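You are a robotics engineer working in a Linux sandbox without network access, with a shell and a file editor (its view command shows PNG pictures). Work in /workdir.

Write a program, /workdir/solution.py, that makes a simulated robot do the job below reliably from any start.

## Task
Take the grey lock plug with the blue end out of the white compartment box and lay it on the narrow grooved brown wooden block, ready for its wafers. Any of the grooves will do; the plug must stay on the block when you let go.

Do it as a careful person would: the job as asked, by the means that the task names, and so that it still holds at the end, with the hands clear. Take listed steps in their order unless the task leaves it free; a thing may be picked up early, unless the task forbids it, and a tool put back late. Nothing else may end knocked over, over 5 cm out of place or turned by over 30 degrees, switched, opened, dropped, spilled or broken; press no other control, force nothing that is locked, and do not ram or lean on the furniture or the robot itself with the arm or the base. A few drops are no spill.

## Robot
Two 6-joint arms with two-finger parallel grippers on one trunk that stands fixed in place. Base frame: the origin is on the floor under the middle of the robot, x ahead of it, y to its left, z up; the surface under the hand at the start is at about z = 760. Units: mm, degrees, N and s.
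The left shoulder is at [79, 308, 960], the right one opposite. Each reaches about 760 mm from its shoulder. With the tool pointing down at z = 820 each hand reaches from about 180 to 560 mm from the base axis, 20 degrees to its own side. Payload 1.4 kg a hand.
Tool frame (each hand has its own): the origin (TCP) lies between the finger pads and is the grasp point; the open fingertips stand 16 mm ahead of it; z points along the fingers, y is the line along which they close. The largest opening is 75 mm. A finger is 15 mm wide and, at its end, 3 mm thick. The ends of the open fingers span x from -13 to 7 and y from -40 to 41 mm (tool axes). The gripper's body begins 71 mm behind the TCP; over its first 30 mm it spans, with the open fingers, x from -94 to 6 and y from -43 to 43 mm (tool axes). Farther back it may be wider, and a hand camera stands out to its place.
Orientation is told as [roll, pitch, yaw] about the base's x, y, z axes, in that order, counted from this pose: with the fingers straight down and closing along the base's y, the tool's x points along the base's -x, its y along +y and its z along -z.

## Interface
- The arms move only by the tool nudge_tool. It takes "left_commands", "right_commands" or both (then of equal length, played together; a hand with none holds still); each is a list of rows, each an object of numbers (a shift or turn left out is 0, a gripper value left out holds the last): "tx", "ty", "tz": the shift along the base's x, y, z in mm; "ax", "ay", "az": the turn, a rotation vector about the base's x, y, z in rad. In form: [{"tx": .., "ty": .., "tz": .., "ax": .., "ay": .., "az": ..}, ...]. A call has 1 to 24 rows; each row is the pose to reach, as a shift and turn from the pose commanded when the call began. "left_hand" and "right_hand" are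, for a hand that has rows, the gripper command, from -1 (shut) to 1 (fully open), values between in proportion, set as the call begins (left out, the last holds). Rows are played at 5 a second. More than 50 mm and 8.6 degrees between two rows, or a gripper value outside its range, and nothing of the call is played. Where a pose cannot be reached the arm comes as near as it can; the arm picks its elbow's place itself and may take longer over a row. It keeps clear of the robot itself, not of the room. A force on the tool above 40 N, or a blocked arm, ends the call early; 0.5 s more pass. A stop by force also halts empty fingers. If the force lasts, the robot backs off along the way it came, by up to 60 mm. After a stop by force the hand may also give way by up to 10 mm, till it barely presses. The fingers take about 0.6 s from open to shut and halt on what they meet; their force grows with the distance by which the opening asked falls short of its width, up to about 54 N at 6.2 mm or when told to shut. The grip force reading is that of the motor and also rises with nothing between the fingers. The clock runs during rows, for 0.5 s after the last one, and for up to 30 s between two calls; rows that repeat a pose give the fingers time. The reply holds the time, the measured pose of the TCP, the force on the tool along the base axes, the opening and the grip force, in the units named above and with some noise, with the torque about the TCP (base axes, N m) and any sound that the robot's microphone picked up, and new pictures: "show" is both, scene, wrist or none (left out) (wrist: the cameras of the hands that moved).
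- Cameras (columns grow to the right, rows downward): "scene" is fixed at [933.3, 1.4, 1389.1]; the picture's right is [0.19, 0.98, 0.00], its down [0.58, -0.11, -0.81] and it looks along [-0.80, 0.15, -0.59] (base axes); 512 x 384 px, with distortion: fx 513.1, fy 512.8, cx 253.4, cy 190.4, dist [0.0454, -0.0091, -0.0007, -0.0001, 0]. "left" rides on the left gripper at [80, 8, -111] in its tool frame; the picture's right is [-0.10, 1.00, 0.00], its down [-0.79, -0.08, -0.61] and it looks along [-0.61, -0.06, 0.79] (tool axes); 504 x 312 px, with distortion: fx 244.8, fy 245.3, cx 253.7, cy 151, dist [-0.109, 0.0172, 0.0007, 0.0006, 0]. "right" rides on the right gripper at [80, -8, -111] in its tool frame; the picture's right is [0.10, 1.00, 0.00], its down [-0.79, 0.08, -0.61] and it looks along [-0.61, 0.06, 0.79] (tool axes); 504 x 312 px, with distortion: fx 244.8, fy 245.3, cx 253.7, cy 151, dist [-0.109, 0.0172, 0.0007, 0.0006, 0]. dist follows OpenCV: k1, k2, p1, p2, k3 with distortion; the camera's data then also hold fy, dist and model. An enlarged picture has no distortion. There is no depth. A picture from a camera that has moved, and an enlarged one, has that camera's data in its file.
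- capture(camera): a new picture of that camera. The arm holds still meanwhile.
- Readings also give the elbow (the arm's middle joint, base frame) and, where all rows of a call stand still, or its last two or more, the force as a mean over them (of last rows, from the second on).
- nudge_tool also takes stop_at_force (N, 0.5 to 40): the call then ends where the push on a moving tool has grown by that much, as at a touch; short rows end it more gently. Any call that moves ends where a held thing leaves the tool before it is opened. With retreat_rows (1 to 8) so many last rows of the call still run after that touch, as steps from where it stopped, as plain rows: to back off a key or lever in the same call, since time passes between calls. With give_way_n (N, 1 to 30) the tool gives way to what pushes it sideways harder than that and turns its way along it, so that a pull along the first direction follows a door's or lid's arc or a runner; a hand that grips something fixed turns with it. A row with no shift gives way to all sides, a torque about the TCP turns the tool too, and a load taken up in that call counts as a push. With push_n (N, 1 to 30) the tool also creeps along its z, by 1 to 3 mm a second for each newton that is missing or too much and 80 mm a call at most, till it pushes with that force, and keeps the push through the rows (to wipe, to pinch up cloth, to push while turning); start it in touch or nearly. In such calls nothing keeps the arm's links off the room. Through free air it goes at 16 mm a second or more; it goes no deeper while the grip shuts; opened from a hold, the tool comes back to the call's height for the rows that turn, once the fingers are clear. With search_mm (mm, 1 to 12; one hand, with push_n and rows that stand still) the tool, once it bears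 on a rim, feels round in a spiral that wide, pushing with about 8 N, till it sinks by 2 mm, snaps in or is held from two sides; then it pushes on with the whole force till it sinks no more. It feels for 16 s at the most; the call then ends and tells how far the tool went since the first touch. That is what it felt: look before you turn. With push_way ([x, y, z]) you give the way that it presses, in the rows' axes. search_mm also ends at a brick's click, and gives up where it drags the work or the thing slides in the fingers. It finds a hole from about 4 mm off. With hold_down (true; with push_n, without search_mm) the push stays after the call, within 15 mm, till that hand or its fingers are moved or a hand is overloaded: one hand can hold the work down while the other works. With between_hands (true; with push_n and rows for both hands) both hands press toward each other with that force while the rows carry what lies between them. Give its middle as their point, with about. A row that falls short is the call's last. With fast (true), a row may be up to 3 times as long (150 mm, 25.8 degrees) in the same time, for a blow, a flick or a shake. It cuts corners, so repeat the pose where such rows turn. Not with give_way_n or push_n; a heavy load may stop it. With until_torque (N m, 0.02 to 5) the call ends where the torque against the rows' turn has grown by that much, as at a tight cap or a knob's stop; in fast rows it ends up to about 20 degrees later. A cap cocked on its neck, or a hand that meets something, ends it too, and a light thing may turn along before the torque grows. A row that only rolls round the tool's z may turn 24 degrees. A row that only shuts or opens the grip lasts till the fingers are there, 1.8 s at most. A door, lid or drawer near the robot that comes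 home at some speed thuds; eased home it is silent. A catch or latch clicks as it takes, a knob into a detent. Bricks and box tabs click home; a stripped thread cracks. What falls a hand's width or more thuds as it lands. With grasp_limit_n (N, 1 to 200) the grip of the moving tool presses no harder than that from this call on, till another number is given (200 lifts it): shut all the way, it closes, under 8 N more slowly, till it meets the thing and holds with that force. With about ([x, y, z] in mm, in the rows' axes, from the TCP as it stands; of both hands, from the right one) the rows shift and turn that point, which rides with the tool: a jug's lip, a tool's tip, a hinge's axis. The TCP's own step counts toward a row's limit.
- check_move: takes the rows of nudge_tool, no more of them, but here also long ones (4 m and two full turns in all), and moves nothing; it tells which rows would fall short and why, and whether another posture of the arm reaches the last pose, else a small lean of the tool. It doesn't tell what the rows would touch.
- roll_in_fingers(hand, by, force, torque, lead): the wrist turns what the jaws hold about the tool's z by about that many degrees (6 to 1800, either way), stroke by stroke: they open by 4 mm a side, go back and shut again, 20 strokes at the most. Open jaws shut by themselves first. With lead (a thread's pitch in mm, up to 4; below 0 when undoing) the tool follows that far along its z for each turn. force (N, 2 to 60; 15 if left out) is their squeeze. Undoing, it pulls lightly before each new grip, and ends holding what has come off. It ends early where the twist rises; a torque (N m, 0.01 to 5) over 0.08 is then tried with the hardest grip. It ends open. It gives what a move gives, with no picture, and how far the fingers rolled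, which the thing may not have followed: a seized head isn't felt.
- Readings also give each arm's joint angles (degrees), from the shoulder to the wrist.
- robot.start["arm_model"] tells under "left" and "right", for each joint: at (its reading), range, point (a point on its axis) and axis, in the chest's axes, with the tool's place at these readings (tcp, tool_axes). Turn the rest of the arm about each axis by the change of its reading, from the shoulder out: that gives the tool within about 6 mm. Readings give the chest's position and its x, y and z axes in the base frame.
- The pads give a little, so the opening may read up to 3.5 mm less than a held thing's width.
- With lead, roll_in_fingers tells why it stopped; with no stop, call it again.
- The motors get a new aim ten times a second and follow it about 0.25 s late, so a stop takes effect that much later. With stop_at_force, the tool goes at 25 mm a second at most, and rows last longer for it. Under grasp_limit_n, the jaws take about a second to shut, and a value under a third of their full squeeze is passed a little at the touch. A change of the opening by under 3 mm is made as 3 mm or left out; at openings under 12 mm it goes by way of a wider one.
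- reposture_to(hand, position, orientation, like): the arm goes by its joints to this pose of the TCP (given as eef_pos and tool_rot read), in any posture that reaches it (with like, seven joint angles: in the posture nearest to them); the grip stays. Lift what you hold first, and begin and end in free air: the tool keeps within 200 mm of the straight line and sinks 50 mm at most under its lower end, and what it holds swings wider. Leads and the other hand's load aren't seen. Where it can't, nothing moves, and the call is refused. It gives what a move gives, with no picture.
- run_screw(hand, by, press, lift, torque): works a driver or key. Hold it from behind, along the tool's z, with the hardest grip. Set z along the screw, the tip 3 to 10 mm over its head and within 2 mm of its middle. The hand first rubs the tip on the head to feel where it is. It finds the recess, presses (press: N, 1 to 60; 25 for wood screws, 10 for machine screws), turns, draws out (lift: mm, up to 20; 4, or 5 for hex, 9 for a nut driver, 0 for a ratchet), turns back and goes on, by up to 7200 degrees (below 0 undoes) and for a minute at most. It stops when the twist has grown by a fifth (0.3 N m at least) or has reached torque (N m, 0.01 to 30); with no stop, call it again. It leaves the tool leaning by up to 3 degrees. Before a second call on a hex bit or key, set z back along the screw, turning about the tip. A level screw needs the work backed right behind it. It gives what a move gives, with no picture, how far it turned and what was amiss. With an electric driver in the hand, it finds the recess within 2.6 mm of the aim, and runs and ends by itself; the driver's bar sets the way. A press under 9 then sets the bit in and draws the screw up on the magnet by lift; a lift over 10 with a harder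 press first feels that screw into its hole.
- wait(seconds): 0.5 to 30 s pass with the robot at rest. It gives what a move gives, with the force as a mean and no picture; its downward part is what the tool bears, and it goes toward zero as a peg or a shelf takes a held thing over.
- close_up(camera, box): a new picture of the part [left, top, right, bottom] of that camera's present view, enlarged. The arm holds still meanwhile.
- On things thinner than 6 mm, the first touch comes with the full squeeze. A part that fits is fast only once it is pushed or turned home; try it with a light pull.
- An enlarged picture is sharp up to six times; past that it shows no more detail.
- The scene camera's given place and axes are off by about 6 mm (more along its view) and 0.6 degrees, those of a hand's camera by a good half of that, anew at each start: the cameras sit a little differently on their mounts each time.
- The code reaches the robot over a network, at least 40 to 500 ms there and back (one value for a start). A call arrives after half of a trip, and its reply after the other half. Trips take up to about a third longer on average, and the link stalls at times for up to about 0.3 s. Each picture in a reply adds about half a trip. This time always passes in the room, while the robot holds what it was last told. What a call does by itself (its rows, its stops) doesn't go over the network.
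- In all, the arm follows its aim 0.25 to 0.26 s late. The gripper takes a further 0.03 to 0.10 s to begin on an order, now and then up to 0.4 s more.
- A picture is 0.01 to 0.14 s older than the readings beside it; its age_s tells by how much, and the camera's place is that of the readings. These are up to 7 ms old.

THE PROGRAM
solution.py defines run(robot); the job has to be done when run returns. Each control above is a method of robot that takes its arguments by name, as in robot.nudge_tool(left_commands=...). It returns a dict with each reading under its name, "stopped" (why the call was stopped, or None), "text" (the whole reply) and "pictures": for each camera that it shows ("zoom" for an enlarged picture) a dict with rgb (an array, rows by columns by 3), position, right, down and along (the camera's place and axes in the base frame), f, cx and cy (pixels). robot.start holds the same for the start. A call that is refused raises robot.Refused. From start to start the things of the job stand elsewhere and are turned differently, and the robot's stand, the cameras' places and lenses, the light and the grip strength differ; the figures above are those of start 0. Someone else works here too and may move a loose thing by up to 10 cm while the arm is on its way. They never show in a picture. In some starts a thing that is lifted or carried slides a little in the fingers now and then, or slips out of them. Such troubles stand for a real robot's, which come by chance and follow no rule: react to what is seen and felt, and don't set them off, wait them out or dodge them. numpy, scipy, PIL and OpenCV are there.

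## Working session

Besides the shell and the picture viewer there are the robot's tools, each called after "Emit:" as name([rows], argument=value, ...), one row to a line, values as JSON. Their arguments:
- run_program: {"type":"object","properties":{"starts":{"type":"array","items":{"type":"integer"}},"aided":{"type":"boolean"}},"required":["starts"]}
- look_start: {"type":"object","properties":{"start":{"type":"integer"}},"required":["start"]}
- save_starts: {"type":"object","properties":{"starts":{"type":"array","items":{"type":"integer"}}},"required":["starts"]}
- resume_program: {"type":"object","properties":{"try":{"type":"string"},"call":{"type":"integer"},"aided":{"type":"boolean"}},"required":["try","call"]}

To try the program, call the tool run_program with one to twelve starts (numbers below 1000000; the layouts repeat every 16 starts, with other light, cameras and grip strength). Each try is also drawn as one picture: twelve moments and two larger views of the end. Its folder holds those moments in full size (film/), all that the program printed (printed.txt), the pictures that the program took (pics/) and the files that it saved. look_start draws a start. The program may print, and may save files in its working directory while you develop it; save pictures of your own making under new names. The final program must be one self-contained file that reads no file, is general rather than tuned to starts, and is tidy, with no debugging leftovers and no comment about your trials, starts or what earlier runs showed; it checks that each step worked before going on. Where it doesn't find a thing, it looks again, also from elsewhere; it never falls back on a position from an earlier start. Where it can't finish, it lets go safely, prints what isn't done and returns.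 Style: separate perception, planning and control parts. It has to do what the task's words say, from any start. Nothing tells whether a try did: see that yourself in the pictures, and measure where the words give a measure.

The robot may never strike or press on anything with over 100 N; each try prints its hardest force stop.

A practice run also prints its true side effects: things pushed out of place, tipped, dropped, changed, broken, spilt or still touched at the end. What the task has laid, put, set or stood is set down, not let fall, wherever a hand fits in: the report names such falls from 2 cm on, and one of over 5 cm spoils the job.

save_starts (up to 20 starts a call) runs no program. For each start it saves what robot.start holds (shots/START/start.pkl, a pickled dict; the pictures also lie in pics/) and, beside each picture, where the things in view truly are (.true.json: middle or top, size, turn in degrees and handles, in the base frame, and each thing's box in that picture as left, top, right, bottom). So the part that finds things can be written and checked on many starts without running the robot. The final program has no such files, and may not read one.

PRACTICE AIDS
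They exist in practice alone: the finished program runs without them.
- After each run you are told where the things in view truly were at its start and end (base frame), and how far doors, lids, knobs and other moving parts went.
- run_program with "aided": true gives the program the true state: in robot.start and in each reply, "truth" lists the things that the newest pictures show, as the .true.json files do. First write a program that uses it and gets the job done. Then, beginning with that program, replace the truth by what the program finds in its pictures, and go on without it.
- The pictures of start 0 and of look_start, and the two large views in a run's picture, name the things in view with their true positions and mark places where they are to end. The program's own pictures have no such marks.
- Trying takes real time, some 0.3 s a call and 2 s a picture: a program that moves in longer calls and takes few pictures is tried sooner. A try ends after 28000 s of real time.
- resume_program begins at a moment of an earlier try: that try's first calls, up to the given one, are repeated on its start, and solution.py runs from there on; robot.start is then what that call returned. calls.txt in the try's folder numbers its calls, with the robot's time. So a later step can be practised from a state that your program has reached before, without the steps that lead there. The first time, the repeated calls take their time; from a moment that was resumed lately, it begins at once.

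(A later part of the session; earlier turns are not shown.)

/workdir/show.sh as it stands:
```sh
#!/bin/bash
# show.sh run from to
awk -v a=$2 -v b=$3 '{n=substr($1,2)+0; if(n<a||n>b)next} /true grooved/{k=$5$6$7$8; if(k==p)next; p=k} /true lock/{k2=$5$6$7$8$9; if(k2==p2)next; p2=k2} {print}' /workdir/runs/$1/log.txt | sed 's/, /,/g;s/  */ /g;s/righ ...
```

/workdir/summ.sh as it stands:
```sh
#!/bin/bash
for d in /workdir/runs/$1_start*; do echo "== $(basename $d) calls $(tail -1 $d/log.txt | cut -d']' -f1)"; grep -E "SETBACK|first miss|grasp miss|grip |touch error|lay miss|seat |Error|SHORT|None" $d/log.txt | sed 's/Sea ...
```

Emit:
run_program(starts=[24,30,28,44,46,40], aided=true)

```text
start 24: the program ran to its end; ended at 55 s after 50 calls; force stops 0; side effects: none; picture: runs/018_start24/film.png
truly, at the start (base frame, mm): lock plug middle [450.0, 48.0, 770.0], turned -135.0 degrees; grooved block middle [412.0, -97.0, 769.0], turned -154.0 degrees; key pair middle [313.0, -147.0, 779.0], turned 83.0 degrees; second key middle [323.0, -152.0, 769.0], turned to 51.1 degrees (shut -150.0, open 150.0); key ring middle [302.0, -155.0, 769.0], turned to -28.9 degrees (shut -150.0, open 150.0); key ring middle [301.0, -179.0, 774.0], turned to -40.8 degrees (shut -150.0, open 150.0); key pair middle [267.0, -156.0, 769.0], turned -168.0 degrees; key pair middle [349.0, -192.0, 785.0], turned 157.0 degrees; key middle [333.0, -157.0, 763.0], turned -38.0 degrees; second key middle [285.0, -196.0, 771.0], turned to 9.0 degrees (shut -150.0, open 150.0); key middle [273.0, -165.0, 763.0], turned 166.0 degrees; key pair middle [361.0, -126.0, 764.0], turned 131.0 degrees; key ring middle [384.0, -203.0, 781.0], turned to 17.8 degrees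 (shut -150.0, open 150.0); second key middle [352.0, -248.0, 794.0], turned to 47.5 degrees (shut -150.0, open 150.0); key middle [318.0, -216.0, 767.0], turned -108.0 degrees; second key middle [362.0, -229.0, 784.0], turned to 19.4 degrees (shut -150.0, open 150.0)
truly, at the end (base frame, mm): lock plug middle [416.0, -96.0, 778.0], turned -154.0 degrees; grooved block middle [412.0, -97.0, 769.0], turned -154.0 degrees; key pair middle [361.0, -126.0, 764.0], turned 131.0 degrees; key ring middle [378.0, -156.0, 764.0], turned to -39.6 degrees (shut -150.0, open 150.0); second key middle [393.0, -187.0, 769.0], turned to 24.1 degrees (shut -150.0, open 150.0); second key middle [384.0, -178.0, 763.0], turned to 32.5 degrees (shut -150.0, open 150.0); second key middle [407.0, -205.0, 779.0], turned to 1.8 degrees (shut -150.0, open 150.0); key ring middle [384.0, -203.0, 781.0], turned to 17.8 degrees (shut -150.0, open 150.0); key pair middle [349.0, -192.0, 785.0], turned 157.0 degrees; second key middle [323.0, -152.0, 769.0], turned to 51.1 degrees (shut -150.0, open 150.0); key ring middle [403.0, -207.0, 769.0], turned to -35.6 degrees (shut -150.0, open 150.0); key pair middle [313.0, -147.0, 779.0], turned 83.0 degrees; key middle [333.0, -157.0, 763.0], turned -38.0 degrees; second key middle [425.0, -218.0, 775.0], turned to 39.9 degrees (shut -150.0, open 150.0); second key middle [440.0, -210.0, 763.0], turned to -2.8 degrees (shut -150.0, open 150.0); key ring middle [302.0, -155.0, 769.0], turned to -28.9 degrees (shut -150.0, open 150.0)
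truly, parts that move: second key turns from -150 (shut) to 150 (open) degrees: 51.1 at the start, 51.1 to 51.1 on the way, 51.1 at the end; key ring turns from -150 (shut) to 150 (open) degrees: -28.9 at the start, -28.9 to -28.9 on the way, -28.9 at the end; key ring turns from -150 (shut) to 150 (open) degrees: -40.8 at the start, -40.8 to -40.8 on the way, -40.8 at the end; second key turns from -150 (shut) to 150 (open) degrees: 9 at the start, 9 to 9 on the way, 9 at the end; key ring turns from -150 (shut) to 150 (open) degrees: 17.8 at the start, 17.8 to 17.8 on the way, 17.8 at the end; second key turns from -150 (shut) to 150 (open) degrees: 47.5 at the start, 47.5 to 47.5 on the way, 47.5 at the end; second key turns from -150 (shut) to 150 (open) degrees: 19.4 at the start, 19.4 to 19.4 on the way, 19.4 at the end; key ring turns from -150 (shut) to 150 (open) degrees: -39.6 at the start, -39.6 to -39.6 on the way, -39.6 at the end

start 30: the program ran to its end; ended at 72 s after 62 calls; force stops 0; side effects: none; picture: runs/018_start30/film.png
truly, at the start (base frame, mm): lock plug middle [450.0, -23.0, 770.0], turned -135.0 degrees; grooved block middle [202.0, -106.0, 771.0], turned -32.0 degrees; high-window wafer middle [358.0, 25.0, 761.0], turned 22.0 degrees; high-window wafer middle [356.0, 16.0, 761.0], turned -142.0 degrees; high-window wafer middle [347.0, 7.0, 761.0], turned -141.0 degrees; high-window wafer middle [381.0, 25.0, 762.0], turned 0.0 degrees; high-window wafer middle [356.0, 4.0, 763.0], turned -85.0 degrees; high-window wafer middle [366.0, 11.0, 761.0], turned 180.0 degrees; high-window wafer middle [366.0, 4.0, 763.0], turned 20.0 degrees; high-window wafer middle [352.0, -2.0, 763.0], turned -29.0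 degrees; high-window wafer middle [380.0, 2.0, 764.0], turned 103.0 degrees; high-window wafer middle [371.0, -7.0, 765.0], turned 43.0 degrees; high-window wafer middle [361.0, -18.0, 763.0], turned 36.0 degrees; high-window wafer middle [382.0, -15.0, 762.0], turned 60.0 degrees; key pair middle [313.0, -218.0, 779.0], turned 83.0 degrees; key pair middle [266.0, -227.0, 769.0], turned -168.0 degrees
truly, at the end (base frame, mm): lock plug middle [217.0, -80.0, 780.0], turned -32.0 degrees; grooved block middle [203.0, -105.0, 771.0], turned -32.0 degrees; key middle [269.0, -133.0, 763.0], turned 65.0 degrees; key middle [206.0, -176.0, 763.0], turned 15.0 degrees; key pair middle [266.0, -227.0, 769.0], turned -168.0 degrees; high-window wafer middle [352.0, -2.0, 763.0], turned -29.0 degrees; high-window wafer middle [361.0, -18.0, 763.0], turned 36.0 degrees; high-window wafer middle [347.0, 7.0, 761.0], turned -141.0 degrees; key ring middle [302.0, -226.0, 769.0], turned to -28.9 degrees (shut -150.0, open 150.0); high-window wafer middle [356.0, 4.0, 763.0], turned -85.0 degrees; key pair middle [313.0, -218.0, 779.0], turned 83.0 degrees; key middle [273.0, -236.0, 763.0], turned 166.0 degrees; high-window wafer middle [371.0, -7.0, 765.0], turned 43.0 degrees; second key middle [323.0, -223.0, 769.0], turned to 51.1 degrees (shut -150.0, open 150.0); high-window wafer middle [366.0, 4.0, 763.0], turned 20.0 degrees; high-window wafer middle [356.0, 16.0, 761.0], turned -142.0 degrees
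truly, parts that move: key ring turns from -150 (shut) to 150 (open) degrees: -28.9 at the start, -28.9 to -28.9 on the way, -28.9 at the end; key ring turns from -150 (shut) to 150 (open) degrees: -40.8 at the start, -40.8 to -40.8 on the way, -40.8 at the end; second key turns from -150 (shut) to 150 (open) degrees: 51.1 at the start, 51.1 to 51.1 on the way, 51.1 at the end; second key turns from -150 (shut) to 150 (open) degrees: 9 at the start, 9 to 9 on the way, 9 at the end; second key turns from -150 (shut) to 150 (open) degrees: 0.5 at the start, 0.5 to 0.5 on the way, 0.5 at the end; key ring turns from -150 (shut) to 150 (open) degrees: -28.9 at the start, -28.9 to -28.9 on the way, -28.9 at the end; second key turns from -150 (shut) to 150 (open) degrees: 51.1 at the start, 51.1 to 51.1 on the way, 51.1 at the end

start 28: the program ran to its end; ended at 72 s after 53 calls; force stops 0; side effects: none; picture: runs/018_start28/film.png
truly, at the start (base frame, mm): lock plug middle [415.0, 12.0, 770.0], turned -135.0 degrees; grooved block middle [217.0, -59.0, 769.0], turned -47.0 degrees; key ring middle [348.0, -239.0, 781.0], turned to 17.8 degrees (shut -150.0, open 150.0); key pair middle [314.0, -228.0, 785.0], turned 156.0 degrees; second key middle [372.0, -241.0, 779.0], turned to 1.8 degrees (shut -150.0, open 150.0); second key middle [317.0, -283.0, 794.0], turned to 47.5 degrees (shut -150.0, open 150.0); second key middle [327.0, -265.0, 784.0], turned to 19.4 degrees (shut -150.0, open 150.0); key ring middle [341.0, -282.0, 788.0], turned to -6.8 degrees (shut -150.0, open 150.0); second key middle [357.0, -222.0, 769.0], turned to 24.1 degrees (shut -150.0, open 150.0); second key middle [390.0, -254.0, 775.0], turned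 to 39.9 degrees (shut -150.0, open 150.0); key pair middle [349.0, -257.0, 777.0], turned 67.0 degrees; key pair middle [362.0, -311.0, 794.0], turned -53.0 degrees; key pair middle [329.0, -286.0, 789.0], turned 24.0 degrees; key ring middle [383.0, -275.0, 776.0], turned to -6.4 degrees (shut -150.0, open 150.0); second key middle [349.0, -214.0, 763.0], turned to 32.5 degrees (shut -150.0, open 150.0); key ring middle [342.0, -192.0, 764.0], turned to -39.6 degrees (shut -150.0, open 150.0)
truly, at the end (base frame, mm): lock plug middle [237.0, -37.0, 778.0], turned -47.0 degrees; grooved block middle [216.0, -59.0, 769.0], turned -48.0 degrees; key middle [234.0, -98.0, 763.0], turned 65.0 degrees; high-window wafer middle [325.0, 17.0, 763.0], turned 36.0 degrees; high-window wafer middle [317.0, 33.0, 763.0], turned -29.0 degrees; high-window wafer middle [327.0, 21.0, 762.0], turned 71.0 degrees; high-window wafer middle [312.0, 42.0, 761.0], turned -141.0 degrees; high-window wafer middle [328.0, 27.0, 761.0], turned -4.0 degrees; high-window wafer middle [320.0, 39.0, 763.0], turned -85.0 degrees; high-window wafer middle [329.0, 34.0, 763.0], turned -9.0 degrees; high-window wafer middle [336.0, 22.0, 762.0], turned 83.0 degrees; high-window wafer middle [336.0, 29.0, 765.0], turned 43.0 degrees; high-window wafer middle [331.0, 39.0, 763.0], turned 20.0 degrees; high-window wafer middle [346.0, 20.0, 762.0], turned 60.0 degrees; high-window wafer middle [320.0, 52.0, 761.0], turned -142.0 degrees; high-window wafer middle [341.0, 29.0, 762.0], turned -107.0 degrees
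truly, parts that move: key ring turns from -150 (shut) to 150 (open) degrees: 17.8 at the start, 17.8 to 17.8 on the way, 17.8 at the end; second key turns from -150 (shut) to 150 (open) degrees: 1.8 at the start, 1.8 to 1.8 on the way, 1.8 at the end; second key turns from -150 (shut) to 150 (open) degrees: 47.5 at the start, 47.5 to 47.5 on the way, 47.5 at the end; second key turns from -150 (shut) to 150 (open) degrees: 19.4 at the start, 19.4 to 19.4 on the way, 19.4 at the end; key ring turns from -150 (shut) to 150 (open) degrees: -6.8 at the start, -6.8 to -6.8 on the way, -6.8 at the end; second key turns from -150 (shut) to 150 (open) degrees: 24.1 at the start, 24.1 to 24.1 on the way, 24.1 at the end; second key turns from -150 (shut) to 150 (open) degrees: 39.9 at the start, 39.9 to 39.9 on the way, 39.9 at the end; key ring turns from -150 (shut) to 150 (open) degrees: -6.4 at the start, -6.4 to -6.4 on the way, -6.4 at the end

start 44: the program ran to its end; ended at 56 s after 55 calls; force stops 0; side effects: none; picture: runs/018_start44/film.png
truly, at the start (base frame, mm): lock plug middle [415.0, 12.0, 770.0], turned -135.0 degrees; grooved block middle [217.0, -59.0, 769.0], turned -47.0 degrees; key pair middle [278.0, -183.0, 779.0], turned 83.0 degrees; second key middle [288.0, -188.0, 769.0], turned to 51.1 degrees (shut -150.0, open 150.0); key pair middle [326.0, -161.0, 764.0], turned 131.0 degrees; key ring middle [267.0, -190.0, 769.0], turned to -28.9 degrees (shut -150.0, open 150.0); key middle [297.0, -192.0, 763.0], turned -38.0 degrees; key pair middle [314.0, -228.0, 785.0], turned 156.0 degrees; key ring middle [342.0, -192.0, 764.0], turned to -39.6 degrees (shut -150.0, open 150.0); key ring middle [266.0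, -214.0, 774.0], turned to -40.8 degrees (shut -150.0, open 150.0); key pair middle [231.0, -192.0, 769.0], turned -168.0 degrees; key middle [234.0, -98.0, 763.0], turned 65.0 degrees; key ring middle [348.0, -239.0, 781.0], turned to 17.8 degrees (shut -150.0, open 150.0); second key middle [357.0, -222.0, 769.0], turned to 24.1 degrees (shut -150.0, open 150.0); second key middle [349.0, -214.0, 763.0], turned to 32.5 degrees (shut -150.0, open 150.0); key middle [238.0, -201.0, 763.0], turned 166.0 degrees
truly, at the end (base frame, mm): lock plug middle [236.0, -37.0, 778.0], turned -47.0 degrees; grooved block middle [216.0, -59.0, 769.0], turned -48.0 degrees; key middle [234.0, -98.0, 763.0], turned 65.0 degrees; high-window wafer middle [325.0, 17.0, 763.0], turned 36.0 degrees; high-window wafer middle [317.0, 33.0, 763.0], turned -29.0 degrees; high-window wafer middle [327.0, 21.0, 762.0], turned 71.0 degrees; high-window wafer middle [312.0, 42.0, 761.0], turned -141.0 degrees; high-window wafer middle [328.0, 27.0, 761.0], turned -4.0 degrees; high-window wafer middle [320.0, 39.0, 763.0], turned -85.0 degrees; high-window wafer middle [329.0, 34.0, 763.0], turned -9.0 degrees; high-window wafer middle [336.0, 22.0, 762.0], turned 83.0 degrees; high-window wafer middle [336.0, 29.0, 765.0], turned 43.0 degrees; high-window wafer middle [331.0, 39.0, 763.0], turned 20.0 degrees; high-window wafer middle [346.0, 20.0, 762.0], turned 60.0 degrees; high-window wafer middle [320.0, 52.0, 761.0], turned -142.0 degrees; high-window wafer middle [341.0, 29.0, 762.0], turned -107.0 degrees
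truly, parts that move: second key turns from -150 (shut) to 150 (open) degrees: 51.1 at the start, 51.1 to 51.1 on the way, 51.1 at the end; key ring turns from -150 (shut) to 150 (open) degrees: -28.9 at the start, -28.9 to -28.9 on the way, -28.9 at the end; key ring turns from -150 (shut) to 150 (open) degrees: -39.6 at the start, -39.6 to -39.6 on the way, -39.6 at the end; key ring turns from -150 (shut) to 150 (open) degrees: -40.8 at the start, -40.8 to -40.8 on the way, -40.8 at the end; key ring turns from -150 (shut) to 150 (open) degrees: 17.8 at the start, 17.8 to 17.8 on the way, 17.8 at the end; second key turns from -150 (shut) to 150 (open) degrees: 24.1 at the start, 24.1 to 24.1 on the way, 24.1 at the end; second key turns from -150 (shut) to 150 (open) degrees: 32.5 at the start, 32.5 to 32.5 on the way, 32.5 at the end

start 46: the program ran to its end; ended at 49 s after 53 calls; force stops 0; side effects: none; picture: runs/018_start46/film.png
truly, at the start (base frame, mm): lock plug middle [450.0, -23.0, 770.0], turned -135.0 degrees; grooved block middle [202.0, -106.0, 771.0], turned -32.0 degrees; key pair middle [313.0, -218.0, 779.0], turned 83.0 degrees; key pair middle [349.0, -263.0, 785.0], turned 156.0 degrees; second key middle [323.0, -223.0, 769.0], turned to 51.1 degrees (shut -150.0, open 150.0); key ring middle [301.0, -250.0, 774.0], turned to -40.8 degrees (shut -150.0, open 150.0); key ring middle [302.0, -226.0, 769.0], turned to -28.9 degrees (shut -150.0, open 150.0); key ring middle [384.0, -274.0, 781.0], turned to 17.8 degrees (shut -150.0, open 150.0); second key middle [352.0, -319.0, 794.0], turned to 47.5 degrees (shut -150.0, open 150.0); second key middle [362.0, -300.0, 784.0], turned to 19.4 degrees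 (shut -150.0, open 150.0); key middle [333.0, -228.0, 763.0], turned -38.0 degrees; key pair middle [266.0, -227.0, 769.0], turned -168.0 degrees; key pair middle [361.0, -197.0, 764.0], turned 131.0 degrees; second key middle [334.0, -295.0, 775.0], turned to -29.4 degrees (shut -150.0, open 150.0); second key middle [285.0, -267.0, 771.0], turned to 9.0 degrees (shut -150.0, open 150.0); key ring middle [378.0, -227.0, 764.0], turned to -39.6 degrees (shut -150.0, open 150.0)
truly, at the end (base frame, mm): lock plug middle [220.0, -81.0, 780.0], turned -32.0 degrees; grooved block middle [203.0, -106.0, 771.0], turned -32.0 degrees; key middle [269.0, -133.0, 763.0], turned 65.0 degrees; key middle [206.0, -176.0, 763.0], turned 15.0 degrees; key pair middle [266.0, -227.0, 769.0], turned -168.0 degrees; high-window wafer middle [352.0, -2.0, 763.0], turned -29.0 degrees; high-window wafer middle [361.0, -18.0, 763.0], turned 36.0 degrees; high-window wafer middle [347.0, 7.0, 761.0], turned -141.0 degrees; key ring middle [302.0, -226.0, 769.0], turned to -28.9 degrees (shut -150.0, open 150.0); high-window wafer middle [356.0, 4.0, 763.0], turned -85.0 degrees; key pair middle [313.0, -218.0, 779.0], turned 83.0 degrees; high-window wafer middle [371.0, -7.0, 765.0], turned 43.0 degrees; key middle [273.0, -236.0, 763.0], turned 166.0 degrees; second key middle [323.0, -223.0, 769.0], turned to 51.1 degrees (shut -150.0, open 150.0); high-window wafer middle [366.0, 4.0, 763.0], turned 20.0 degrees; high-window wafer middle [356.0, 16.0, 761.0], turned -142.0 degrees
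truly, parts that move: second key turns from -150 (shut) to 150 (open) degrees: 51.1 at the start, 51.1 to 51.1 on the way, 51.1 at the end; key ring turns from -150 (shut) to 150 (open) degrees: -40.8 at the start, -40.8 to -40.8 on the way, -40.8 at the end; key ring turns from -150 (shut) to 150 (open) degrees: -28.9 at the start, -28.9 to -28.9 on the way, -28.9 at the end; key ring turns from -150 (shut) to 150 (open) degrees: 17.8 at the start, 17.8 to 17.8 on the way, 17.8 at the end; second key turns from -150 (shut) to 150 (open) degrees: 47.5 at the start, 47.5 to 47.5 on the way, 47.5 at the end; second key turns from -150 (shut) to 150 (open) degrees: 19.4 at the start, 19.4 to 19.4 on the way, 19.4 at the end; second key turns from -150 (shut) to 150 (open) degrees: -29.4 at the start, -29.4 to -29.4 on the way, -29.4 at the end; second key turns from -150 (shut) to 150 (open) degrees: 9 at the start, 9 to 9 on the way, 9 at the end

start 40: the program ran to its end; ended at 53 s after 53 calls; force stops 0; side effects: none; picture: runs/018_start40/film.png
truly, at the start (base frame, mm): lock plug middle [450.0, 48.0, 770.0], turned -135.0 degrees; grooved block middle [412.0, -97.0, 769.0], turned -154.0 degrees; key pair middle [313.0, -147.0, 779.0], turned 83.0 degrees; key ring middle [301.0, -179.0, 774.0], turned to -40.8 degrees (shut -150.0, open 150.0); second key middle [352.0, -248.0, 794.0], turned to 47.5 degrees (shut -150.0, open 150.0); key ring middle [335.0, -261.0, 793.0], turned to -21.3 degrees (shut -150.0, open 150.0); second key middle [285.0, -196.0, 771.0], turned to 9.0 degrees (shut -150.0, open 150.0); key pair middle [349.0, -192.0, 785.0], turned 156.0 degrees; key pair middle [266.0, -156.0, 769.0], turned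 -168.0 degrees; key pair middle [305.0, -279.0, 790.0], turned -142.0 degrees; second key middle [300.0, -218.0, 771.0], turned to 0.5 degrees (shut -150.0, open 150.0); second key middle [323.0, -153.0, 769.0], turned to 51.1 degrees (shut -150.0, open 150.0); second key middle [362.0, -229.0, 784.0], turned to 19.4 degrees (shut -150.0, open 150.0); second key middle [334.0, -224.0, 775.0], turned to -29.4 degrees (shut -150.0, open 150.0); key pair middle [364.0, -251.0, 789.0], turned 24.0 degrees; key middle [273.0, -165.0, 763.0], turned 166.0 degrees
truly, at the end (base frame, mm): lock plug middle [418.0, -97.0, 778.0], turned -155.0 degrees; grooved block middle [414.0, -98.0, 769.0], turned -154.0 degrees; key pair middle [361.0, -126.0, 764.0], turned 131.0 degrees; key ring middle [378.0, -157.0, 764.0], turned to -39.6 degrees (shut -150.0, open 150.0); second key middle [393.0, -187.0, 769.0], turned to 24.1 degrees (shut -150.0, open 150.0); second key middle [384.0, -178.0, 763.0], turned to 32.5 degrees (shut -150.0, open 150.0); second key middle [407.0, -205.0, 779.0], turned to 1.8 degrees (shut -150.0, open 150.0); key ring middle [384.0, -203.0, 781.0], turned to 17.8 degrees (shut -150.0, open 150.0); key pair middle [349.0, -192.0, 785.0], turned 156.0 degrees; second key middle [323.0, -153.0, 769.0], turned to 51.1 degrees (shut -150.0, open 150.0); key pair middle [313.0, -147.0, 779.0], turned 83.0 degrees; key middle [333.0, -157.0, 763.0], turned -38.0 degrees; second key middle [425.0, -219.0, 775.0], turned to 39.9 degrees (shut -150.0, open 150.0); second key middle [440.0, -211.0, 763.0], turned to -2.8 degrees (shut -150.0, open 150.0); key ring middle [302.0, -155.0, 769.0], turned to -28.9 degrees (shut -150.0, open 150.0); second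 key middle [362.0, -229.0, 784.0], turned to 19.4 degrees (shut -150.0, open 150.0)
truly, parts that move: key ring turns from -150 (shut) to 150 (open) degrees: -40.8 at the start, -40.8 to -40.8 on the way, -40.8 at the end; second key turns from -150 (shut) to 150 (open) degrees: 47.5 at the start, 47.5 to 47.5 on the way, 47.5 at the end; key ring turns from -150 (shut) to 150 (open) degrees: -21.3 at the start, -21.3 to -21.3 on the way, -21.3 at the end; second key turns from -150 (shut) to 150 (open) degrees: 9 at the start, 9 to 9 on the way, 9 at the end; second key turns from -150 (shut) to 150 (open) degrees: 0.5 at the start, 0.5 to 0.5 on the way, 0.5 at the end; second key turns from -150 (shut) to 150 (open) degrees: 51.1 at the start, 51.1 to 51.1 on the way, 51.1 at the end; second key turns from -150 (shut) to 150 (open) degrees: 19.4 at the start, 19.4 to 19.4 on the way, 19.4 at the end; second key turns from -150 (shut) to 150 (open) degrees: -29.4 at the start, -29.4 to -29.4 on the way, -29.4 at the end
```

```bash
cd /workdir && ./summ.sh 018 420; ./show.sh 018_start24 37 50;  ./show.sh 018_start40 40 53 | grep -v "held_plug\|fit 0"
```

```text
== 018_start24 calls [50
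[7] grip  Grip(side=-90, lean=12.0, 0)|[20] first miss [-2.1, -2.6, -13.4]|[24] touch error -0.59|[24] grasp miss [-0.2, -1.3, -0.4]|[29] seat  0.0, False, 0, 0)|[39] lay miss [0.3, -0.3, -9.8]|[44] lay miss down [0.3, -1.5, -1.0]|

== 018_start28 calls [53
[8] grip  Grip(side=-90, lean=12.0, 0)|[23] first miss [0.7, -1.2, -3.4]|[26] touch error -0.30|[26] grasp miss [0.7, -0.3, -0.8]|[31] seat  -30.0, False, 0, 0)|[41] lay miss [-0.4, 0.8, -7.9]|[47] lay miss down [-0.7, 0.6, 1.5]|

== 018_start30 calls [62
[8] grip  Grip(side=-90, lean=12.0, 0)|[23] first miss [0.0, 0.3, -2.9]|[26] touch error -0.91|[26] grasp miss [0.3, -0.4, -0.8]|[31] seat  0.0, False, 0, 0)|[37] SETBACK the block is out of reach|[43] seat  -30.0, False, 0, 8)|[51] lay miss [-0.9, -0.4, -7.7]|[56] lay miss down [-0.6, -1.1, -0.9]|

== 018_start40 calls [53
[7] grip  Grip(side=-90, lean=12.0, 0)|[22] first miss [-0.5, 0.0, -6.9]|[26] touch error -0.76|[26] grasp miss [0.3, 0.3, -0.7]|[31] seat  0.0, False, 0, 0)|[41] lay miss [0.6, -0.5, -6.5]|[47] lay miss down [-0.5, -2.4, 0.2]|

== 018_start44 calls [55
[8] grip  Grip(side=-90, lean=12.0, 0)|[25] first miss [-0.8, 0.0, -1.6]|[27] touch error 0.60|[27] grasp miss [-1.4, 0.4, -0.3]|[32] seat  -30.0, False, 0, 0)|[43] lay miss [0.5, 0.8, -8.1]|[49] lay miss down [-1.5, 0.2, 1.8]|

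== 018_start46 calls [53
[8] grip  Grip(side=-90, lean=12.0, 0)|[23] first miss [-0.6, -1.2, -3.0]|[26] touch error -0.74|[26] grasp miss [-0.3, -1.9, -0.8]|[31] seat  -30.0, False, 0, 0)|[41] lay miss [-0.1, -0.6, -7.9]|[47] lay miss down [-0.9, 0.7, -0.6]|

[37] true lock plug [418.0,-96.0,810.0] -154.0 3
[37] true grooved block [412.0,-97.0,769.0] -154.0 0
[37] held_plug_in fit 0.67 0.88 [415.1,-87.9,810.1] [-1.0,-2.7,31.6]
[37] held [1.3,-0.1,13.2] [-168.2,0.0,90.0]
[38] true lock plug [417.0,-97.0,809.0] -154.0 3
[38] block fit 0.73 0.70 [410.4,-89.7,777.0] [-1.5,-0.9,31.4]
[39] mv r n=5 d=[-2.2,-0.6,-24.5] -> [410.6,-87.2,799.8] [1.3,-13.2,-58.6] F[-0.8,0.3,0.9] o=32.0 g=59.2 
[39] lay miss [0.3,-0.3,-9.8]
[40] mv r n=3 d=[0.0,0.0,-7.0] -> [411.0,-86.8,792.2] [1.3,-13.2,-58.6] F[-0.4,-0.3,1.0] o=32.0 g=59.3 
[41] mv r n=3 d=[0.0,0.0,-7.0] -> [411.0,-87.4,790.7] [1.3,-13.2,-58.6] F[-2.1,-1.8,5.5] o=32.0 g=59.5 
[42] mv r n=1 d=[0.0,0.0,4.9] -> [410.7,-86.9,791.1] [1.3,-13.2,-58.6] F[-1.0,-0.8,1.8] o=32.0 g=58.4 
[43] true lock plug [416.0,-96.0,778.0] -154.0 2
[43] held_plug_in fit 0.67 0.91 [411.7,-86.9,778.6] [-1.5,-1.2,31.7]
[43] held [1.7,-0.1,12.8] [-168.2,0.0,90.0]
[44] block fit 0.68 0.82 [409.3,-89.1,777.6] [-1.2,0.9,31.3]
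[44] lay miss down [0.3,-1.5,-1.0]
[45] mv r n=3 d=[0.0,0.0,0.0] {'': 0.33333333333333326} -> [409.9,-87.9,788.9] [0.8,-13.2,-58.5] F[-1.7,-1.4,1.3] o=50.0 g=0.1 
[46] mv r n=4 d=[5.8,3.9,45.0] -> [412.9,-87.1,822.2] [1.1,-13.3,-58.7] F[0.0,0.2,-2.4] o=50.0 g=0.0 
[47] true lock plug [416.0,-96.0,778.0] -154.0 0
[47] plug fit 0.71 1.00 [414.3,-89.0,778.2] [1.1,-3.7,31.8]
[48] block fit 0.70 0.82 [410.8,-90.7,778.2] [-1.2,0.8,31.1]
[49] mv r n=4 d=[0.0,0.0,28.1] -> [411.8,-87.3,849.2] [1.0,-13.3,-58.6] F[0.2,-0.8,-2.7] o=50.0 g=0.1 
[50] mv r n=6 d=[0.0,0.0,50.8] -> [413.3,-85.6,900.1] [0.9,-13.3,-58.5] F[0.6,0.1,-0.8] o=50.0 g=0.1 
[40] true lock plug [418.0,-94.0,810.0] -155.0 1
[40] true grooved block [412.0,-97.0,769.0] -154.0 0
[41] mv r n=5 d=[-3.4,-2.6,-25.3] -> [412.0,-89.4,796.9] [0.7,-13.3,-58.9] F[1.4,0.6,0.4] o=32.2 g=59.7 
[41] lay miss [0.6,-0.5,-6.5]
[42] mv r n=3 d=[0.0,0.0,-7.0] -> [412.2,-90.1,795.4] [0.8,-13.4,-59.0] F[-2.6,0.3,3.7] o=32.2 g=58.7 
[43] mv r n=3 d=[0.0,0.0,-7.0] -> [413.3,-89.2,790.4] [1.1,-13.3,-59.1] F[-0.3,0.0,5.9] o=32.2 g=59.5 
[44] mv r n=3 d=[0.0,0.0,-7.0] -> [413.3,-88.9,790.1] [1.2,-13.3,-59.1] F[1.4,1.5,9.5] o=32.2 g=59.1 
[45] mv r n=1 d=[0.0,0.0,14.2] -> [413.6,-89.2,791.3] [1.2,-13.3,-59.0] F[3.2,2.3,2.3] o=32.2 g=58.7 
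[46] true lock plug [418.0,-97.0,778.0] -155.0 2
[46] true grooved block [414.0,-98.0,769.0] -154.0 0
[46] held [1.5,0.2,13.2] [-168.3,0.0,90.0]
[47] lay miss down [-0.5,-2.4,0.2]
[48] mv r n=3 d=[0.0,0.0,0.0] {'': 0.33333333333333326} -> [409.1,-91.9,787.4] [0.4,-13.3,-59.0] F[-1.1,-0.3,1.2] o=50.2 g=0.1 
[49] mv r n=4 d=[5.9,3.8,45.0] -> [411.1,-91.5,823.5] [0.8,-13.3,-59.2] F[-0.9,0.8,-3.5] o=50.2 g=0.0 
[50] true lock plug [418.0,-97.0,778.0] -155.0 0
[52] mv r n=4 d=[0.0,0.0,26.6] -> [411.2,-90.8,849.3] [0.7,-13.3,-59.0] F[0.1,0.4,-3.4] o=50.2 g=0.1 
[53] mv r n=6 d=[0.0,0.0,50.7] -> [413.7,-90.6,898.8] [0.6,-13.3,-59.1] F[-0.8,-0.6,-2.7] o=50.2 g=0.1 
```

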